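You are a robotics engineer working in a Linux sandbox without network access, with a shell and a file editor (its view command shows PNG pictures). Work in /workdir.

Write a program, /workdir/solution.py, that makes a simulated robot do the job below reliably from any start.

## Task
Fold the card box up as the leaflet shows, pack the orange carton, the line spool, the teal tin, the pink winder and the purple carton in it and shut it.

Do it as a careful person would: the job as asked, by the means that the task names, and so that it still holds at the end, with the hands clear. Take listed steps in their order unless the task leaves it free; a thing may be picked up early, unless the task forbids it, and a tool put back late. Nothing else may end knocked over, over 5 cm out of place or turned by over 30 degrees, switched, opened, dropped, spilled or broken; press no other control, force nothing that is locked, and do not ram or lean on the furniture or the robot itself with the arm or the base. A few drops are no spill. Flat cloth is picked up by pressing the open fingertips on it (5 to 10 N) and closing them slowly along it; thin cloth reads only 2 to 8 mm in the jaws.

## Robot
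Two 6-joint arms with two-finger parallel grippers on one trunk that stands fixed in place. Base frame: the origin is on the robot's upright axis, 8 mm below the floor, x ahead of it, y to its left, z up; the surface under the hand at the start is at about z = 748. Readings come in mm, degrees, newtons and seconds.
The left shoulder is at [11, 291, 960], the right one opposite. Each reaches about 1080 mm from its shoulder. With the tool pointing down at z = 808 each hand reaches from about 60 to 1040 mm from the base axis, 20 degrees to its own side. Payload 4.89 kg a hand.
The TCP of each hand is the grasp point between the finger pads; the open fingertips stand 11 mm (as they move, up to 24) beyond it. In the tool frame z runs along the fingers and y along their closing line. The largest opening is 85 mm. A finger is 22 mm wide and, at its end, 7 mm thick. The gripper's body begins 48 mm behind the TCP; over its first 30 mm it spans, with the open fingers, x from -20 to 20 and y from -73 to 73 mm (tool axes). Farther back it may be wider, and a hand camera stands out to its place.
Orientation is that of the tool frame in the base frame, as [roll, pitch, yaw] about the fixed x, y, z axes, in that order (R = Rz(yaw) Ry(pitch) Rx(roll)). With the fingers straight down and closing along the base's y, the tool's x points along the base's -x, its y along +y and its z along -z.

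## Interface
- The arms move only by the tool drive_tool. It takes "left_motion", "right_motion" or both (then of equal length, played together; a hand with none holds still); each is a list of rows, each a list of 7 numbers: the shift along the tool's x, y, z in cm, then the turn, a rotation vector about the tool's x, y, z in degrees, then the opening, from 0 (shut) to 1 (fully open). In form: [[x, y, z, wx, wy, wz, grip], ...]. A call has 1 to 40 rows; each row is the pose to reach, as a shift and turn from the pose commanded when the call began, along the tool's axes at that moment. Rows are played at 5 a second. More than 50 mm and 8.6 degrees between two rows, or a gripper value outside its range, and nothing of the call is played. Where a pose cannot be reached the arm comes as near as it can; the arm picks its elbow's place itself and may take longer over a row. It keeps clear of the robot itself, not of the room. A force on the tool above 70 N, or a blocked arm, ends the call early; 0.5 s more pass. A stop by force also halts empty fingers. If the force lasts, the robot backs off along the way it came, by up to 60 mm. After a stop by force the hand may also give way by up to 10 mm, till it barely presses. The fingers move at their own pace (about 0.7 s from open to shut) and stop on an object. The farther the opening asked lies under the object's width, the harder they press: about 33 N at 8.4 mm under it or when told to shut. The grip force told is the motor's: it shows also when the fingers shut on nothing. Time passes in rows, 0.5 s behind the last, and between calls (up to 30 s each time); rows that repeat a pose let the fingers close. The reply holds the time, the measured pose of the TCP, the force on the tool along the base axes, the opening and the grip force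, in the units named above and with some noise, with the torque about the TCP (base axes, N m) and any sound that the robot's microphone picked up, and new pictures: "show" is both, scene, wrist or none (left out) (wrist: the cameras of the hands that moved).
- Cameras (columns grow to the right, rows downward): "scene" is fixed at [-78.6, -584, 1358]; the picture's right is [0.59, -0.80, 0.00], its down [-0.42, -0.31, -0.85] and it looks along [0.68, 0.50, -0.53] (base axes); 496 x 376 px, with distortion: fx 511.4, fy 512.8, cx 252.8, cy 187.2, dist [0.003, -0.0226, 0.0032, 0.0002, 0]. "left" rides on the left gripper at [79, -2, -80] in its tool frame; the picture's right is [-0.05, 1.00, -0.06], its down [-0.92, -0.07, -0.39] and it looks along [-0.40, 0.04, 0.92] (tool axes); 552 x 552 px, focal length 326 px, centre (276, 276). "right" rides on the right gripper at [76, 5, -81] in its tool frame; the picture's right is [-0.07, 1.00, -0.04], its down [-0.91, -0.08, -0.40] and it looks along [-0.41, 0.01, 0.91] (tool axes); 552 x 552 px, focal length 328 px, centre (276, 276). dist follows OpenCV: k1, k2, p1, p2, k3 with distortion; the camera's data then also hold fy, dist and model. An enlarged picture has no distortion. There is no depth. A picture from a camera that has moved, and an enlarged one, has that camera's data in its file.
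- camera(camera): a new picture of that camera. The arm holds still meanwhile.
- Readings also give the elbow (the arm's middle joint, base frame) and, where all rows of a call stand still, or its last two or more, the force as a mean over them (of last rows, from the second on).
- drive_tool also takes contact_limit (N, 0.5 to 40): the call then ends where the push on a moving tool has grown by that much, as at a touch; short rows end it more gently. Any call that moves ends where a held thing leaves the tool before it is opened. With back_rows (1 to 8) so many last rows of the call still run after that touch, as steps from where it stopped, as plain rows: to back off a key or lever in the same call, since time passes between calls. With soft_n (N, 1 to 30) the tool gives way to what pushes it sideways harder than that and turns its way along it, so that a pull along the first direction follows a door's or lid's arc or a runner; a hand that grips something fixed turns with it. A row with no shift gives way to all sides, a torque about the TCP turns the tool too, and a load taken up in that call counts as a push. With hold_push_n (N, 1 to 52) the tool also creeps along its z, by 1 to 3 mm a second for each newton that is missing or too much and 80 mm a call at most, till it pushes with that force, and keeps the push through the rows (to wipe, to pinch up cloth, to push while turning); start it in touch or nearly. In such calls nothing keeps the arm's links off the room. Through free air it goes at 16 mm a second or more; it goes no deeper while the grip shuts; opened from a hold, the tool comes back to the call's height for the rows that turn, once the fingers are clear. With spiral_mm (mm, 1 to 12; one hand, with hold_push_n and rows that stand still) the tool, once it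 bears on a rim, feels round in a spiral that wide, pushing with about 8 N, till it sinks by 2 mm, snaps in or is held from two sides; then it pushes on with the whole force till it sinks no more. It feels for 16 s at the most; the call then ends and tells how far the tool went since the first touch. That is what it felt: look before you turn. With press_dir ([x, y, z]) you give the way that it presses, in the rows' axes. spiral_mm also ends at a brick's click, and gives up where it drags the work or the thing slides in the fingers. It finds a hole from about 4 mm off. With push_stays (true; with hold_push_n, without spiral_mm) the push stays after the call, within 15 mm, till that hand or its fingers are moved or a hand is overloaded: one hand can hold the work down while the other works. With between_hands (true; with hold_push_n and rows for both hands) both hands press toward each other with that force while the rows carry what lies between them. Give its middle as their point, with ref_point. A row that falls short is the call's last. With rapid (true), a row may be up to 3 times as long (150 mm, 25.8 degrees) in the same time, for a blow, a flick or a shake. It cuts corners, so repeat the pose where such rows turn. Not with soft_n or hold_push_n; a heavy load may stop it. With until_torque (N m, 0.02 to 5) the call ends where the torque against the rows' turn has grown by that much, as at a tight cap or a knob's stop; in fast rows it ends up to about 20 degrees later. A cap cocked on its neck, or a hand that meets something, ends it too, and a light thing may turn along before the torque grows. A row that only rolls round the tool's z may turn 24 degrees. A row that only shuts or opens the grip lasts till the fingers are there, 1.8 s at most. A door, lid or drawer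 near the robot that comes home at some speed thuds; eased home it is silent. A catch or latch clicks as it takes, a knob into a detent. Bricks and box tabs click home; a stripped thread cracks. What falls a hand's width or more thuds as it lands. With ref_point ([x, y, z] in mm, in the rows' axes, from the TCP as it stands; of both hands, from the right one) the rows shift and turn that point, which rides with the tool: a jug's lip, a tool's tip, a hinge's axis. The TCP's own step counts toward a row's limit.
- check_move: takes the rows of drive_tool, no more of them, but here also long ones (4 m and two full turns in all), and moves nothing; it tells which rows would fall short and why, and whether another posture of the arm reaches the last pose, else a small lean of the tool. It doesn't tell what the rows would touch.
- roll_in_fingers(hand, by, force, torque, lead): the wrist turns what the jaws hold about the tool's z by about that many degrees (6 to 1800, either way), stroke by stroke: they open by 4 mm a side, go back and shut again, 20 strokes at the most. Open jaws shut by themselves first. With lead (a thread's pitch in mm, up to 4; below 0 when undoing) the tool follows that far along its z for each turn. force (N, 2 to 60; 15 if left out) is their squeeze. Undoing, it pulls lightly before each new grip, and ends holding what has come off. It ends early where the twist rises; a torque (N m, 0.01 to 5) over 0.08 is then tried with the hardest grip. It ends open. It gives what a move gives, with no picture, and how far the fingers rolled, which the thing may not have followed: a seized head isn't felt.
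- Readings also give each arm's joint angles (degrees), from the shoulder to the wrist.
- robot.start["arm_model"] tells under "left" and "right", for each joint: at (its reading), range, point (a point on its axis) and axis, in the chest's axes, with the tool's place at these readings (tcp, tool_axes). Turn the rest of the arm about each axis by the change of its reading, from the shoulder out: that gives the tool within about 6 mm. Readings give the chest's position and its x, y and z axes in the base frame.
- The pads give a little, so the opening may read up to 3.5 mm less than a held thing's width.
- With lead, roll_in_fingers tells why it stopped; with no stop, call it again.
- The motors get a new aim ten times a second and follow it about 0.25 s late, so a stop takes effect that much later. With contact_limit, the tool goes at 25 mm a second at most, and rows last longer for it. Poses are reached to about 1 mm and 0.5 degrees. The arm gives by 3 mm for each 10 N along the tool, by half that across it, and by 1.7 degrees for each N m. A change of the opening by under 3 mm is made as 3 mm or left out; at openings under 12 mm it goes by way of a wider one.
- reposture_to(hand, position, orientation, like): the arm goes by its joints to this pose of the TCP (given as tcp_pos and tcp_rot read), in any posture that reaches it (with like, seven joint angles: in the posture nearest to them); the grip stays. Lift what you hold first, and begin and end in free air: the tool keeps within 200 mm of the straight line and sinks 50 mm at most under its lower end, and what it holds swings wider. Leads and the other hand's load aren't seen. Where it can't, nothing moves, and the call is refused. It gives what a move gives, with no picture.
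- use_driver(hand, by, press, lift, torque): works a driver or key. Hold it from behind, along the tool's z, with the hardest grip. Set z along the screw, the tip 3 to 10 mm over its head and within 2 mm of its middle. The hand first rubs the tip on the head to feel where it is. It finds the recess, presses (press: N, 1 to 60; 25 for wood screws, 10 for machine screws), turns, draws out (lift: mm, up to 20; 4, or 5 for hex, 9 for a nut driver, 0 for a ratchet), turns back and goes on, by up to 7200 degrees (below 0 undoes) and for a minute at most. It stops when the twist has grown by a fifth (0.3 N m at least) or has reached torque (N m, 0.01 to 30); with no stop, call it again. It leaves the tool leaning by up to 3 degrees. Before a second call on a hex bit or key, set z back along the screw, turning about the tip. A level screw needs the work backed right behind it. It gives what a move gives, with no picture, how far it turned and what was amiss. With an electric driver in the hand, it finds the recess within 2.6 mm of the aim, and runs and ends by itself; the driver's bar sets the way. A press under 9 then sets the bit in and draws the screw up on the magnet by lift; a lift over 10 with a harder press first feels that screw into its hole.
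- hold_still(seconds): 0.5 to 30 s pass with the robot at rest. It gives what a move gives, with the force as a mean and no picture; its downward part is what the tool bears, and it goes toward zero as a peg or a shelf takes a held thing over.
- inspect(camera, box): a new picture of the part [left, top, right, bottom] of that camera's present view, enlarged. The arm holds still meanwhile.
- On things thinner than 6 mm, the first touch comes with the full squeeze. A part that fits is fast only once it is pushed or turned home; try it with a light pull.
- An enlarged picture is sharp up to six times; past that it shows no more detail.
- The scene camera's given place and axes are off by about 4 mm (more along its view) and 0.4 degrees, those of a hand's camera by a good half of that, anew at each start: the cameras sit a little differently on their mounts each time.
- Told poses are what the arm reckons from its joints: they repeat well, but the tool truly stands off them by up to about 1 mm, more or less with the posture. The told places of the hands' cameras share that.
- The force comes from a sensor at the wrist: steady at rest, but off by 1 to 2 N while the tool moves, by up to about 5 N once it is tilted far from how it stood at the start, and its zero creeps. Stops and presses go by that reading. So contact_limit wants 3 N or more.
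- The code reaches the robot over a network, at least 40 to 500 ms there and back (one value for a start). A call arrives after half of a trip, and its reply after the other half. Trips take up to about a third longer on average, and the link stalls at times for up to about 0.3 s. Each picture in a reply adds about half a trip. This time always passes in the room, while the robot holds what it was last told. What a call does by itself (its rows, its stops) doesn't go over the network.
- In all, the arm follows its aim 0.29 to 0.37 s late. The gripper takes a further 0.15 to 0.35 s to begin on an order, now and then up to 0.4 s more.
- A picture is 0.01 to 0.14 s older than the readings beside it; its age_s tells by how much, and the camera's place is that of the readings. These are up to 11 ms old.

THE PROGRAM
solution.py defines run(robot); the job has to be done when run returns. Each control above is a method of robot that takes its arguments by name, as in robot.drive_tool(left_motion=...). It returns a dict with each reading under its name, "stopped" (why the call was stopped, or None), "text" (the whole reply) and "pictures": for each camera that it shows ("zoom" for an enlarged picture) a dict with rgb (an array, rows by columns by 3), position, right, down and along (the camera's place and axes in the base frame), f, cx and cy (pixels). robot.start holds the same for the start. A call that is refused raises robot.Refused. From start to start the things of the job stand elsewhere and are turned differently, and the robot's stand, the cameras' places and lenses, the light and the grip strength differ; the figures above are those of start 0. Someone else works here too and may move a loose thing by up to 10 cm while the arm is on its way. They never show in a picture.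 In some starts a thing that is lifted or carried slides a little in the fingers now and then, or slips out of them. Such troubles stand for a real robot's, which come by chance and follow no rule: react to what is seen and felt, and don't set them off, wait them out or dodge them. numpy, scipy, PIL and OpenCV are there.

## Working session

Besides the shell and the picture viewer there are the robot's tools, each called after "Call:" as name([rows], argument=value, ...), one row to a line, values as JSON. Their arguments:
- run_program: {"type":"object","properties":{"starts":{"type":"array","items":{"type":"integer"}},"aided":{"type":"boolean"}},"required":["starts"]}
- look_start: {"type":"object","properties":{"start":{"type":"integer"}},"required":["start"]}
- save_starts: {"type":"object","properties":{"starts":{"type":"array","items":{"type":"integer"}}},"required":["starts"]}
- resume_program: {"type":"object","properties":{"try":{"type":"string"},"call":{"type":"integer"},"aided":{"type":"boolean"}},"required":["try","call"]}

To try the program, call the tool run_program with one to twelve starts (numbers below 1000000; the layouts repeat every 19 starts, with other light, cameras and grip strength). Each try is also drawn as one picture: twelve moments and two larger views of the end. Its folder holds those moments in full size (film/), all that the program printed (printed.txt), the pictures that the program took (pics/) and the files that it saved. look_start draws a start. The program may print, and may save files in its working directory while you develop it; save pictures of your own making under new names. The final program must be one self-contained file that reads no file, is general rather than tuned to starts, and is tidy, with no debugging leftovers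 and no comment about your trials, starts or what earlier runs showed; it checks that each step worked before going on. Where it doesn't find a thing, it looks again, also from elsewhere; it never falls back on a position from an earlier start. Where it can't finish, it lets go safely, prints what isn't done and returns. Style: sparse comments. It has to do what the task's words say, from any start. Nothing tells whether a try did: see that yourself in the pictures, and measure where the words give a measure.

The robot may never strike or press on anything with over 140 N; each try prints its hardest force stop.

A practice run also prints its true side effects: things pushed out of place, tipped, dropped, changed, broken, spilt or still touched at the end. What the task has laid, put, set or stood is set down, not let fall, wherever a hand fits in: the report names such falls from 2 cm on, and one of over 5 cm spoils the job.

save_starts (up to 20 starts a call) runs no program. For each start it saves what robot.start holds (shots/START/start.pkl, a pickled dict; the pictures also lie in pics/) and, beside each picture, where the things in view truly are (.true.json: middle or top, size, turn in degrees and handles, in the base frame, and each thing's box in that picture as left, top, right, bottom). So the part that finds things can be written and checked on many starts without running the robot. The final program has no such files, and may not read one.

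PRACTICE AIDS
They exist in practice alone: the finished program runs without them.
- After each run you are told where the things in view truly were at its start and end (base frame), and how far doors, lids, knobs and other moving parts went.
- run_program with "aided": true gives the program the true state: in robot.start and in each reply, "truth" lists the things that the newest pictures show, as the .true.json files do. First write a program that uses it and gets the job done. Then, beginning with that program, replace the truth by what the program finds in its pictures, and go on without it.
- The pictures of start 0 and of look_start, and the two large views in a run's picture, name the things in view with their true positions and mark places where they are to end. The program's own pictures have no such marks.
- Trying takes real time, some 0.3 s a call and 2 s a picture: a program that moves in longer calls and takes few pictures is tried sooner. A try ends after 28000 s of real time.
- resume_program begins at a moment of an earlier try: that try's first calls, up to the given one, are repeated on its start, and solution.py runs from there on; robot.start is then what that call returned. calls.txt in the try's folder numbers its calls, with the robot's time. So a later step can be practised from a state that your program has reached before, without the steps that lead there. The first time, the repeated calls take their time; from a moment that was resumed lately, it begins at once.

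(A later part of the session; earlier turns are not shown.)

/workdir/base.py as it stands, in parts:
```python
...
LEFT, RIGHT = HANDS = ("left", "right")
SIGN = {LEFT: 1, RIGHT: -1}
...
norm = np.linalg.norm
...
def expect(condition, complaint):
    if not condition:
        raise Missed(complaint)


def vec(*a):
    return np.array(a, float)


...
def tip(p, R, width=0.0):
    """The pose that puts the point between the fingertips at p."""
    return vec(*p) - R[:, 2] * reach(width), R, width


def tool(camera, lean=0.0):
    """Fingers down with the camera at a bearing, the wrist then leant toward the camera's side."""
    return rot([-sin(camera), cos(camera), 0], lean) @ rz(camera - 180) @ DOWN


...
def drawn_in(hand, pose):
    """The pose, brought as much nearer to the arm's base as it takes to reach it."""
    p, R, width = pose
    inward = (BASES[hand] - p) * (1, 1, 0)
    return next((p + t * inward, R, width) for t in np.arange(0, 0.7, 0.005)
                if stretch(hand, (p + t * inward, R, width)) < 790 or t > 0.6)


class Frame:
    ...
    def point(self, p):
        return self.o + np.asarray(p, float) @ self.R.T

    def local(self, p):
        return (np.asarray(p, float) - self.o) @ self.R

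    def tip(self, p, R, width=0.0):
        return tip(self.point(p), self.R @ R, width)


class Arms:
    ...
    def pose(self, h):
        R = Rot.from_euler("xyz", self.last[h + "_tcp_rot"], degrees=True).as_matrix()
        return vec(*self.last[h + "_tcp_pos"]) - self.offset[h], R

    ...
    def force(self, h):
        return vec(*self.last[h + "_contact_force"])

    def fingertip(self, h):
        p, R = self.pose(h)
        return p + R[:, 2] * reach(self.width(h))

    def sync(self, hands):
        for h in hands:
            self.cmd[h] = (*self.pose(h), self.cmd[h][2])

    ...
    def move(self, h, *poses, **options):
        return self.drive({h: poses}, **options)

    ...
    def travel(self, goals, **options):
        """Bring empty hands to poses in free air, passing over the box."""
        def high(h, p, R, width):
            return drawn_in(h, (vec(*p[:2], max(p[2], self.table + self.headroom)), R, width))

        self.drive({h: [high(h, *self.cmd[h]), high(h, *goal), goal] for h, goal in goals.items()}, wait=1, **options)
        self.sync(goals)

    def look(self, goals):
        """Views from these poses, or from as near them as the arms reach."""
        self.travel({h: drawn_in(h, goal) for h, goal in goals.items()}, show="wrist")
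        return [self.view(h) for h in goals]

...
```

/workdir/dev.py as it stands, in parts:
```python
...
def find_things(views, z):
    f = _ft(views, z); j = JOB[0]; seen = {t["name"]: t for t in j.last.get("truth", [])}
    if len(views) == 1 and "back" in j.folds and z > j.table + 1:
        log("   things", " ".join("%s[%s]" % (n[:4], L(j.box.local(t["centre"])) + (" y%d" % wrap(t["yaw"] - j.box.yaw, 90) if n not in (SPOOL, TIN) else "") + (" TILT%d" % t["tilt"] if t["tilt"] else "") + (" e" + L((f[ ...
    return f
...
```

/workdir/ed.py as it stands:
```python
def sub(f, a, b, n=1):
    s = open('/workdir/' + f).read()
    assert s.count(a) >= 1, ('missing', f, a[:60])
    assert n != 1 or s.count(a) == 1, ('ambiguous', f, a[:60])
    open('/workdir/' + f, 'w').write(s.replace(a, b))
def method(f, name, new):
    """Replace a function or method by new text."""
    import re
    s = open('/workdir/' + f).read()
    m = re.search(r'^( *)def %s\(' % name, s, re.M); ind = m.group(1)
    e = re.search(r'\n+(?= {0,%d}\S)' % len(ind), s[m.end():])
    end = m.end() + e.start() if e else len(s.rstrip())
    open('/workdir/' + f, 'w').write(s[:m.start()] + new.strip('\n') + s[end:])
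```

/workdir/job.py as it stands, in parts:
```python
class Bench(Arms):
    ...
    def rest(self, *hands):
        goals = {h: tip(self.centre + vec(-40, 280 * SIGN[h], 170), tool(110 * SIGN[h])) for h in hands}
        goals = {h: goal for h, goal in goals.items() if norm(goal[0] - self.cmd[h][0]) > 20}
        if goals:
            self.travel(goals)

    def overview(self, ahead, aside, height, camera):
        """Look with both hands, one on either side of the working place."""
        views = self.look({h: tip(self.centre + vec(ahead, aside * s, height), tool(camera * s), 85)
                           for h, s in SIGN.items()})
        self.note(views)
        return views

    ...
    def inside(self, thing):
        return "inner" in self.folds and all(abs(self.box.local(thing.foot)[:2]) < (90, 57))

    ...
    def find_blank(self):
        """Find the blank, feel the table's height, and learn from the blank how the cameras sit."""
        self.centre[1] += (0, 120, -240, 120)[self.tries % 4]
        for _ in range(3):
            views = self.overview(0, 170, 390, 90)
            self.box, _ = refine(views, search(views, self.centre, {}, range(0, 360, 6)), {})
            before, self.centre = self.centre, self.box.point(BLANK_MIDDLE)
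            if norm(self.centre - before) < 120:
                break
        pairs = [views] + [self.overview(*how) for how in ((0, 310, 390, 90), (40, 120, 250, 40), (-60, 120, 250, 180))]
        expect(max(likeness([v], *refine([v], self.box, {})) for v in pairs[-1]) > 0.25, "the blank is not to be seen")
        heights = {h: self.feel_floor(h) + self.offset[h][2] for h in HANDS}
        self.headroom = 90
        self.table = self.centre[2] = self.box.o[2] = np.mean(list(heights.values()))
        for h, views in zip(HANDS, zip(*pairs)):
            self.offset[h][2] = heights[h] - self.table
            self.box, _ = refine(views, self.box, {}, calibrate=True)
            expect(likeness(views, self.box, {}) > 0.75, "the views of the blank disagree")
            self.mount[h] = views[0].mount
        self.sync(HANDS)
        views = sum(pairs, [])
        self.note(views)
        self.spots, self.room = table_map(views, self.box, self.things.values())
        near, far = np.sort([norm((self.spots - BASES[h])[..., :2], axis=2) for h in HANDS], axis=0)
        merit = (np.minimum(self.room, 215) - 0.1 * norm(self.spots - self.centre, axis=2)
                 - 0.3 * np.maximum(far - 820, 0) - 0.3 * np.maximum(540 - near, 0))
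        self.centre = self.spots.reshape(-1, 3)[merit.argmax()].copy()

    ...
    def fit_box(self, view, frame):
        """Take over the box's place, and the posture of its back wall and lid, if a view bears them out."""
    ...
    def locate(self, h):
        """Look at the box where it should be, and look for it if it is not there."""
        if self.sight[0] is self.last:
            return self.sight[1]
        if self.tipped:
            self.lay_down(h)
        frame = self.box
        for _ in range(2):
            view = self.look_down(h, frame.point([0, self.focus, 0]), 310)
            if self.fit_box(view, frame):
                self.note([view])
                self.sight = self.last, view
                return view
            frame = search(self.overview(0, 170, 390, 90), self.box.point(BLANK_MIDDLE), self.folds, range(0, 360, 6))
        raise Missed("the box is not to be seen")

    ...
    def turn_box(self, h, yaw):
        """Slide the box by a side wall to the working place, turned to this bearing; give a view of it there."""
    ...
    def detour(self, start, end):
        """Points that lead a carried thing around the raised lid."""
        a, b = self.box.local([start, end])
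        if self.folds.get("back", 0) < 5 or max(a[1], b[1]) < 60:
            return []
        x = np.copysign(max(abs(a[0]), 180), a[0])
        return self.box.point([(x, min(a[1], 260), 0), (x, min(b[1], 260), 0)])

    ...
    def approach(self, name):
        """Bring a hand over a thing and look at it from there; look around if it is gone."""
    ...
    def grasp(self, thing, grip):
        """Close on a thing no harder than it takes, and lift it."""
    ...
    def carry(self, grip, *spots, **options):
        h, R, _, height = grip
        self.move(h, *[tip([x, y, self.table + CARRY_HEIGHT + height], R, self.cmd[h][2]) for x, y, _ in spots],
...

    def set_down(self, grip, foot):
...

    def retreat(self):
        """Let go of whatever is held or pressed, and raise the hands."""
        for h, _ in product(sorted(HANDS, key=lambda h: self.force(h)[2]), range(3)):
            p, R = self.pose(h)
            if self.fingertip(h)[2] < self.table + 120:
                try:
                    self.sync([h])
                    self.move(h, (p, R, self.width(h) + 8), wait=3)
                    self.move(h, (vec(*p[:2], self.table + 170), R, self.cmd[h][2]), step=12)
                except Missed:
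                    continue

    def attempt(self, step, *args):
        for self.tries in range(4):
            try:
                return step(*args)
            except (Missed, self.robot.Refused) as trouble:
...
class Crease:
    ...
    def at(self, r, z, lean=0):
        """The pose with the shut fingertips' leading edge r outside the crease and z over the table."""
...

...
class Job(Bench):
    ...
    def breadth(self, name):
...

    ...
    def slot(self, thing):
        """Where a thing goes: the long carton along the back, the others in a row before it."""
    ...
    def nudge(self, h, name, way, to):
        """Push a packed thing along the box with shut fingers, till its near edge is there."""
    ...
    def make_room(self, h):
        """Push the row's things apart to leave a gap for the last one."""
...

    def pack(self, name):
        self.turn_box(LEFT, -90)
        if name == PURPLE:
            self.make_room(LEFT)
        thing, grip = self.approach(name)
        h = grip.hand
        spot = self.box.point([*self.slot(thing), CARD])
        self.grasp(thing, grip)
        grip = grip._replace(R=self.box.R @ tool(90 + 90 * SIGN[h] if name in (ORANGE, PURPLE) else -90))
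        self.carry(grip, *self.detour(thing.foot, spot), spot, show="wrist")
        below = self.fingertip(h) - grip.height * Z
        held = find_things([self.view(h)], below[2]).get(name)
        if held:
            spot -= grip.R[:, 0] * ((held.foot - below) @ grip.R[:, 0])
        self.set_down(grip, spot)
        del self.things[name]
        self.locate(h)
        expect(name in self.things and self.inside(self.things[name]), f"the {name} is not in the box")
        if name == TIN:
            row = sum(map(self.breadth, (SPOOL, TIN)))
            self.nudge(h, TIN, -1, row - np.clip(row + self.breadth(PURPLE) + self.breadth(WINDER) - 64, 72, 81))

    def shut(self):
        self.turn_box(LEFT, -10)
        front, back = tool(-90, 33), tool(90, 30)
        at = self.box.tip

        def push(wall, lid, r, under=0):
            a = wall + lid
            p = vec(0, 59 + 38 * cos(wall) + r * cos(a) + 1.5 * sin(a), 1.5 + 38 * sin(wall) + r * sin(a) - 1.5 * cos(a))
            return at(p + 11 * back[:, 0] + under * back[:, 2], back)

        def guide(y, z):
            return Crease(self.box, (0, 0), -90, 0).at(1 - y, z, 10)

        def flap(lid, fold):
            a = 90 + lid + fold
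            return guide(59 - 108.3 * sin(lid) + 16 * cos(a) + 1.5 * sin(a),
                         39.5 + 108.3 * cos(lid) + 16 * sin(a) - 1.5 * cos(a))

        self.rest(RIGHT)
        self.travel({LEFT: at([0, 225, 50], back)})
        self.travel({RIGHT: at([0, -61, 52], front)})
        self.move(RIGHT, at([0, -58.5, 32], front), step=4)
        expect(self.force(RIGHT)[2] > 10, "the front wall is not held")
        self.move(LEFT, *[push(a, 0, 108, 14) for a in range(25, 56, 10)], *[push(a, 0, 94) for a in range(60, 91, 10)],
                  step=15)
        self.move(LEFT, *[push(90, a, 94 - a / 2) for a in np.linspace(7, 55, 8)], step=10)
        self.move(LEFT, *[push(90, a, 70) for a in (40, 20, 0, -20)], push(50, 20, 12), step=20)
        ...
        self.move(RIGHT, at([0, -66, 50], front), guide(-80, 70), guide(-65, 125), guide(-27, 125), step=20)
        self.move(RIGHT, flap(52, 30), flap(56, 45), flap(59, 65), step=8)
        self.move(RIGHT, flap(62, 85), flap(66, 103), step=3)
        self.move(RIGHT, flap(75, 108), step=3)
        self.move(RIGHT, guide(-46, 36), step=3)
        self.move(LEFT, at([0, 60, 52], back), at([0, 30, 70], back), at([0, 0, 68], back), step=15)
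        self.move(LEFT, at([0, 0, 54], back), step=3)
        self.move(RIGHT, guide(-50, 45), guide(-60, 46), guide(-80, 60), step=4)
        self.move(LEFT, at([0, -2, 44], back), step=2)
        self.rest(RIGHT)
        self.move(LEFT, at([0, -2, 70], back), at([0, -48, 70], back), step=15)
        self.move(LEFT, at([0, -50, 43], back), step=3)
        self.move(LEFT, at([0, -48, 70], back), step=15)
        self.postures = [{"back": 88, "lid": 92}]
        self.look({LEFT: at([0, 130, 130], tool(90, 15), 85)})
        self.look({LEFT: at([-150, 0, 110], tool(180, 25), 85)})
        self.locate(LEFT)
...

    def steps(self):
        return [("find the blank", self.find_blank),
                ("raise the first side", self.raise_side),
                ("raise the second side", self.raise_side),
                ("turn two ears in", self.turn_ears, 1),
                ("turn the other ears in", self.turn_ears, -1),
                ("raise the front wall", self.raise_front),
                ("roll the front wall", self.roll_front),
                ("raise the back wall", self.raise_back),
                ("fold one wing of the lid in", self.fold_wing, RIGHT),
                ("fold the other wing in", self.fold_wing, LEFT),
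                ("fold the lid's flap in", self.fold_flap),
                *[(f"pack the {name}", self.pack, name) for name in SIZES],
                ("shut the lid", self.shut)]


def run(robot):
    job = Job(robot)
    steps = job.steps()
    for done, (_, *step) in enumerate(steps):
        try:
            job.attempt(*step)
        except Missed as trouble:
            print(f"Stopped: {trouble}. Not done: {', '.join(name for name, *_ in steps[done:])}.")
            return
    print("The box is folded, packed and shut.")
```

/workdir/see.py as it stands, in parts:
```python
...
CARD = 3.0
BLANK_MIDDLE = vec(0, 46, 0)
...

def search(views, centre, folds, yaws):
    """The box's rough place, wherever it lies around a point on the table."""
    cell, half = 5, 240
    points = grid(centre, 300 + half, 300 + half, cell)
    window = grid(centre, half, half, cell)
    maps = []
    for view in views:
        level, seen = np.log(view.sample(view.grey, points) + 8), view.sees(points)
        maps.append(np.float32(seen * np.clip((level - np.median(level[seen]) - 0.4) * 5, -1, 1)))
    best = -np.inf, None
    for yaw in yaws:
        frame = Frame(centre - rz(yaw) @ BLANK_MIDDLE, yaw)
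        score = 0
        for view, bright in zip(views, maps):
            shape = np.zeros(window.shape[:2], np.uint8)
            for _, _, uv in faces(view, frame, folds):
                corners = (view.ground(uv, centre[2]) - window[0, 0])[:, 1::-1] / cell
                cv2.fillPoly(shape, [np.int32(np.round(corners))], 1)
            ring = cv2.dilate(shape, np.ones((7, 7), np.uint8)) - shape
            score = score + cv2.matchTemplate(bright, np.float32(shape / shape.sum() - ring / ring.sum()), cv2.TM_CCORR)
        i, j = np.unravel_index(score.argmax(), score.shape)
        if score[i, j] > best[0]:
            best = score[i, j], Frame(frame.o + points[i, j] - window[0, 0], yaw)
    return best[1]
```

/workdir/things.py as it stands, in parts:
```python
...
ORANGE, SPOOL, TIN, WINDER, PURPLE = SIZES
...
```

```bash
cd /workdir && cat > /tmp/e.py <<'E'
import sys; sys.path.insert(0,'/workdir')
from ed import *
sub('see.py','''def search(views, centre, folds, yaws):
    """The box's rough place, wherever it lies around a point on the table."""''','''def search(views, centre, shapes):
    """The box's rough place, wherever it lies around a point on the table, folded in one of these ways."""''')
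sub('see.py','    for yaw in yaws:\n','    for folds, yaw in product(shapes, range(0, 360, 6)):\n')
sub('job.py','search(views, self.centre, {}, range(0, 360, 6))','search(views, self.centre, [{}])')
sub('job.py','''            frame = search(self.overview(0, 170, 390, 90), self.box.point(BLANK_MIDDLE), self.folds, range(0, 360, 6))
''','''            shapes = [{**self.folds, **posture} for posture in self.postures or [{}]]
            frame = search([view, *self.overview(0, 170, 390, 90)], self.box.point(BLANK_MIDDLE), shapes)
''')
method('job.py','retreat','''
    def retreat(self):
        """Set down and let go of whatever is held or pressed, and raise the hands."""
        for h, _ in product(sorted(HANDS, key=lambda h: self.force(h)[2]), range(3)):
            if self.fingertip(h)[2] < self.table + 135:
                try:
                    self.sync([h])
                    p, R, width = self.cmd[h]
                    if self.width(h) > 14 and self.last[h + "_finger_force"] > 10 > self.force(h)[2]:
                        self.move(h, (p - (self.fingertip(h)[2] - self.table) * Z, R, width), step=3, contact_limit=5)
                    p, width = self.pose(h)[0], self.width(h) + 8
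                    self.move(h, (p, R, width), wait=3)
                    self.move(h, drawn_in(h, (vec(*p[:2], self.table + 190), R, width)), step=12)
                except (Missed, self.robot.Refused):
                    continue
''')
method('job.py','pack','''
    def pack(self, name):
        self.turn_box(LEFT, -90)
        h, thing = LEFT, self.things.get(name)
        if not thing or norm(self.box.local(thing.foot)[:2] - self.slot(thing)) > 20:
            h = self.put_in(name)
        if name == TIN:
            row = sum(map(self.breadth, (SPOOL, TIN)))
            self.nudge(h, TIN, -1, row - np.clip(row + self.breadth(PURPLE) + self.breadth(WINDER) - 64, 72, 81))

    def put_in(self, name):
        if name == PURPLE:
            self.make_room(LEFT)
        thing, grip = self.approach(name)
        h = grip.hand
        spot = self.box.point([*self.slot(thing), CARD])
        self.grasp(thing, grip)
        del self.things[name]
        grip = grip._replace(R=self.box.R @ tool(90 + 90 * SIGN[h] if name in (ORANGE, PURPLE) else -90))
        self.carry(grip, *self.detour(thing.foot, spot), spot, show="wrist")
        below = self.fingertip(h) - grip.height * Z
        held = find_things([self.view(h)], below[2]).get(name)
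        if held:
            spot -= grip.R[:, 0] * ((held.foot - below) @ grip.R[:, 0])
        self.set_down(grip, spot)
        self.locate(h)
        expect(name in self.things and self.inside(self.things[name]), f"the {name} is not in the box")
        return h
''')
sub('job.py','''    def shut(self):
        self.turn_box(LEFT, -10)
        front, back''','''    def shut(self):
        self.locate(LEFT)
        if self.folds["back"] < 72:
            self.turn_box(LEFT, -10)
            self.postures = [{"back": back, "lid": lid} for back, lid in ((88, 92), (87, 78), (52, 53), (49, 25), (38, 0))]
            self.tuck_lid()
        else:
            self.travel({LEFT: self.box.tip([0, 0, 75], tool(90, 30))})
        self.rest(RIGHT)
        self.move(LEFT, *[self.box.tip([0, y, 70], tool(90, 30)) for y in (-2, -48)], step=15)
        self.move(LEFT, self.box.tip([0, -50, 43], tool(90, 30)), step=3)
        view, = self.look({LEFT: self.box.tip([-150, 0, 110], tool(180, 25), 85)})
        expect(self.fit_box(view, self.box) and self.folds["back"] > 78 and self.folds["back"] + self.folds["lid"] > 175,
               "the lid does not stay shut")
        self.rest(*HANDS)

    def tuck_lid(self):
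        """The left hand brings the lid over and holds its back edge, while the right one leads the flap in."""
        front, back''')
s=open('/workdir/job.py').read()
a=s.index("        self.move(LEFT, at([0, -2, 44], back), step=2)"); b=s.index("    def steps(self)")
s=s[:a]+'''        idle = self.force(LEFT)[2]
        self.move(LEFT, at([0, -2, 44], back), step=2)
        expect(self.force(LEFT)[2] < idle + 6.5, "the flap does not go in")

'''+s[b:]
s=s.replace('''        except Missed as trouble:
            print(''','''        except Exception as trouble:
            job.retreat()
            print(''')
open('/workdir/job.py','w').write(s)
E
python3 /tmp/e.py && ./mk MAXMISS=6 'SHOW={"tuck_lid":"wrist"}'
```

```text
(no output)
```

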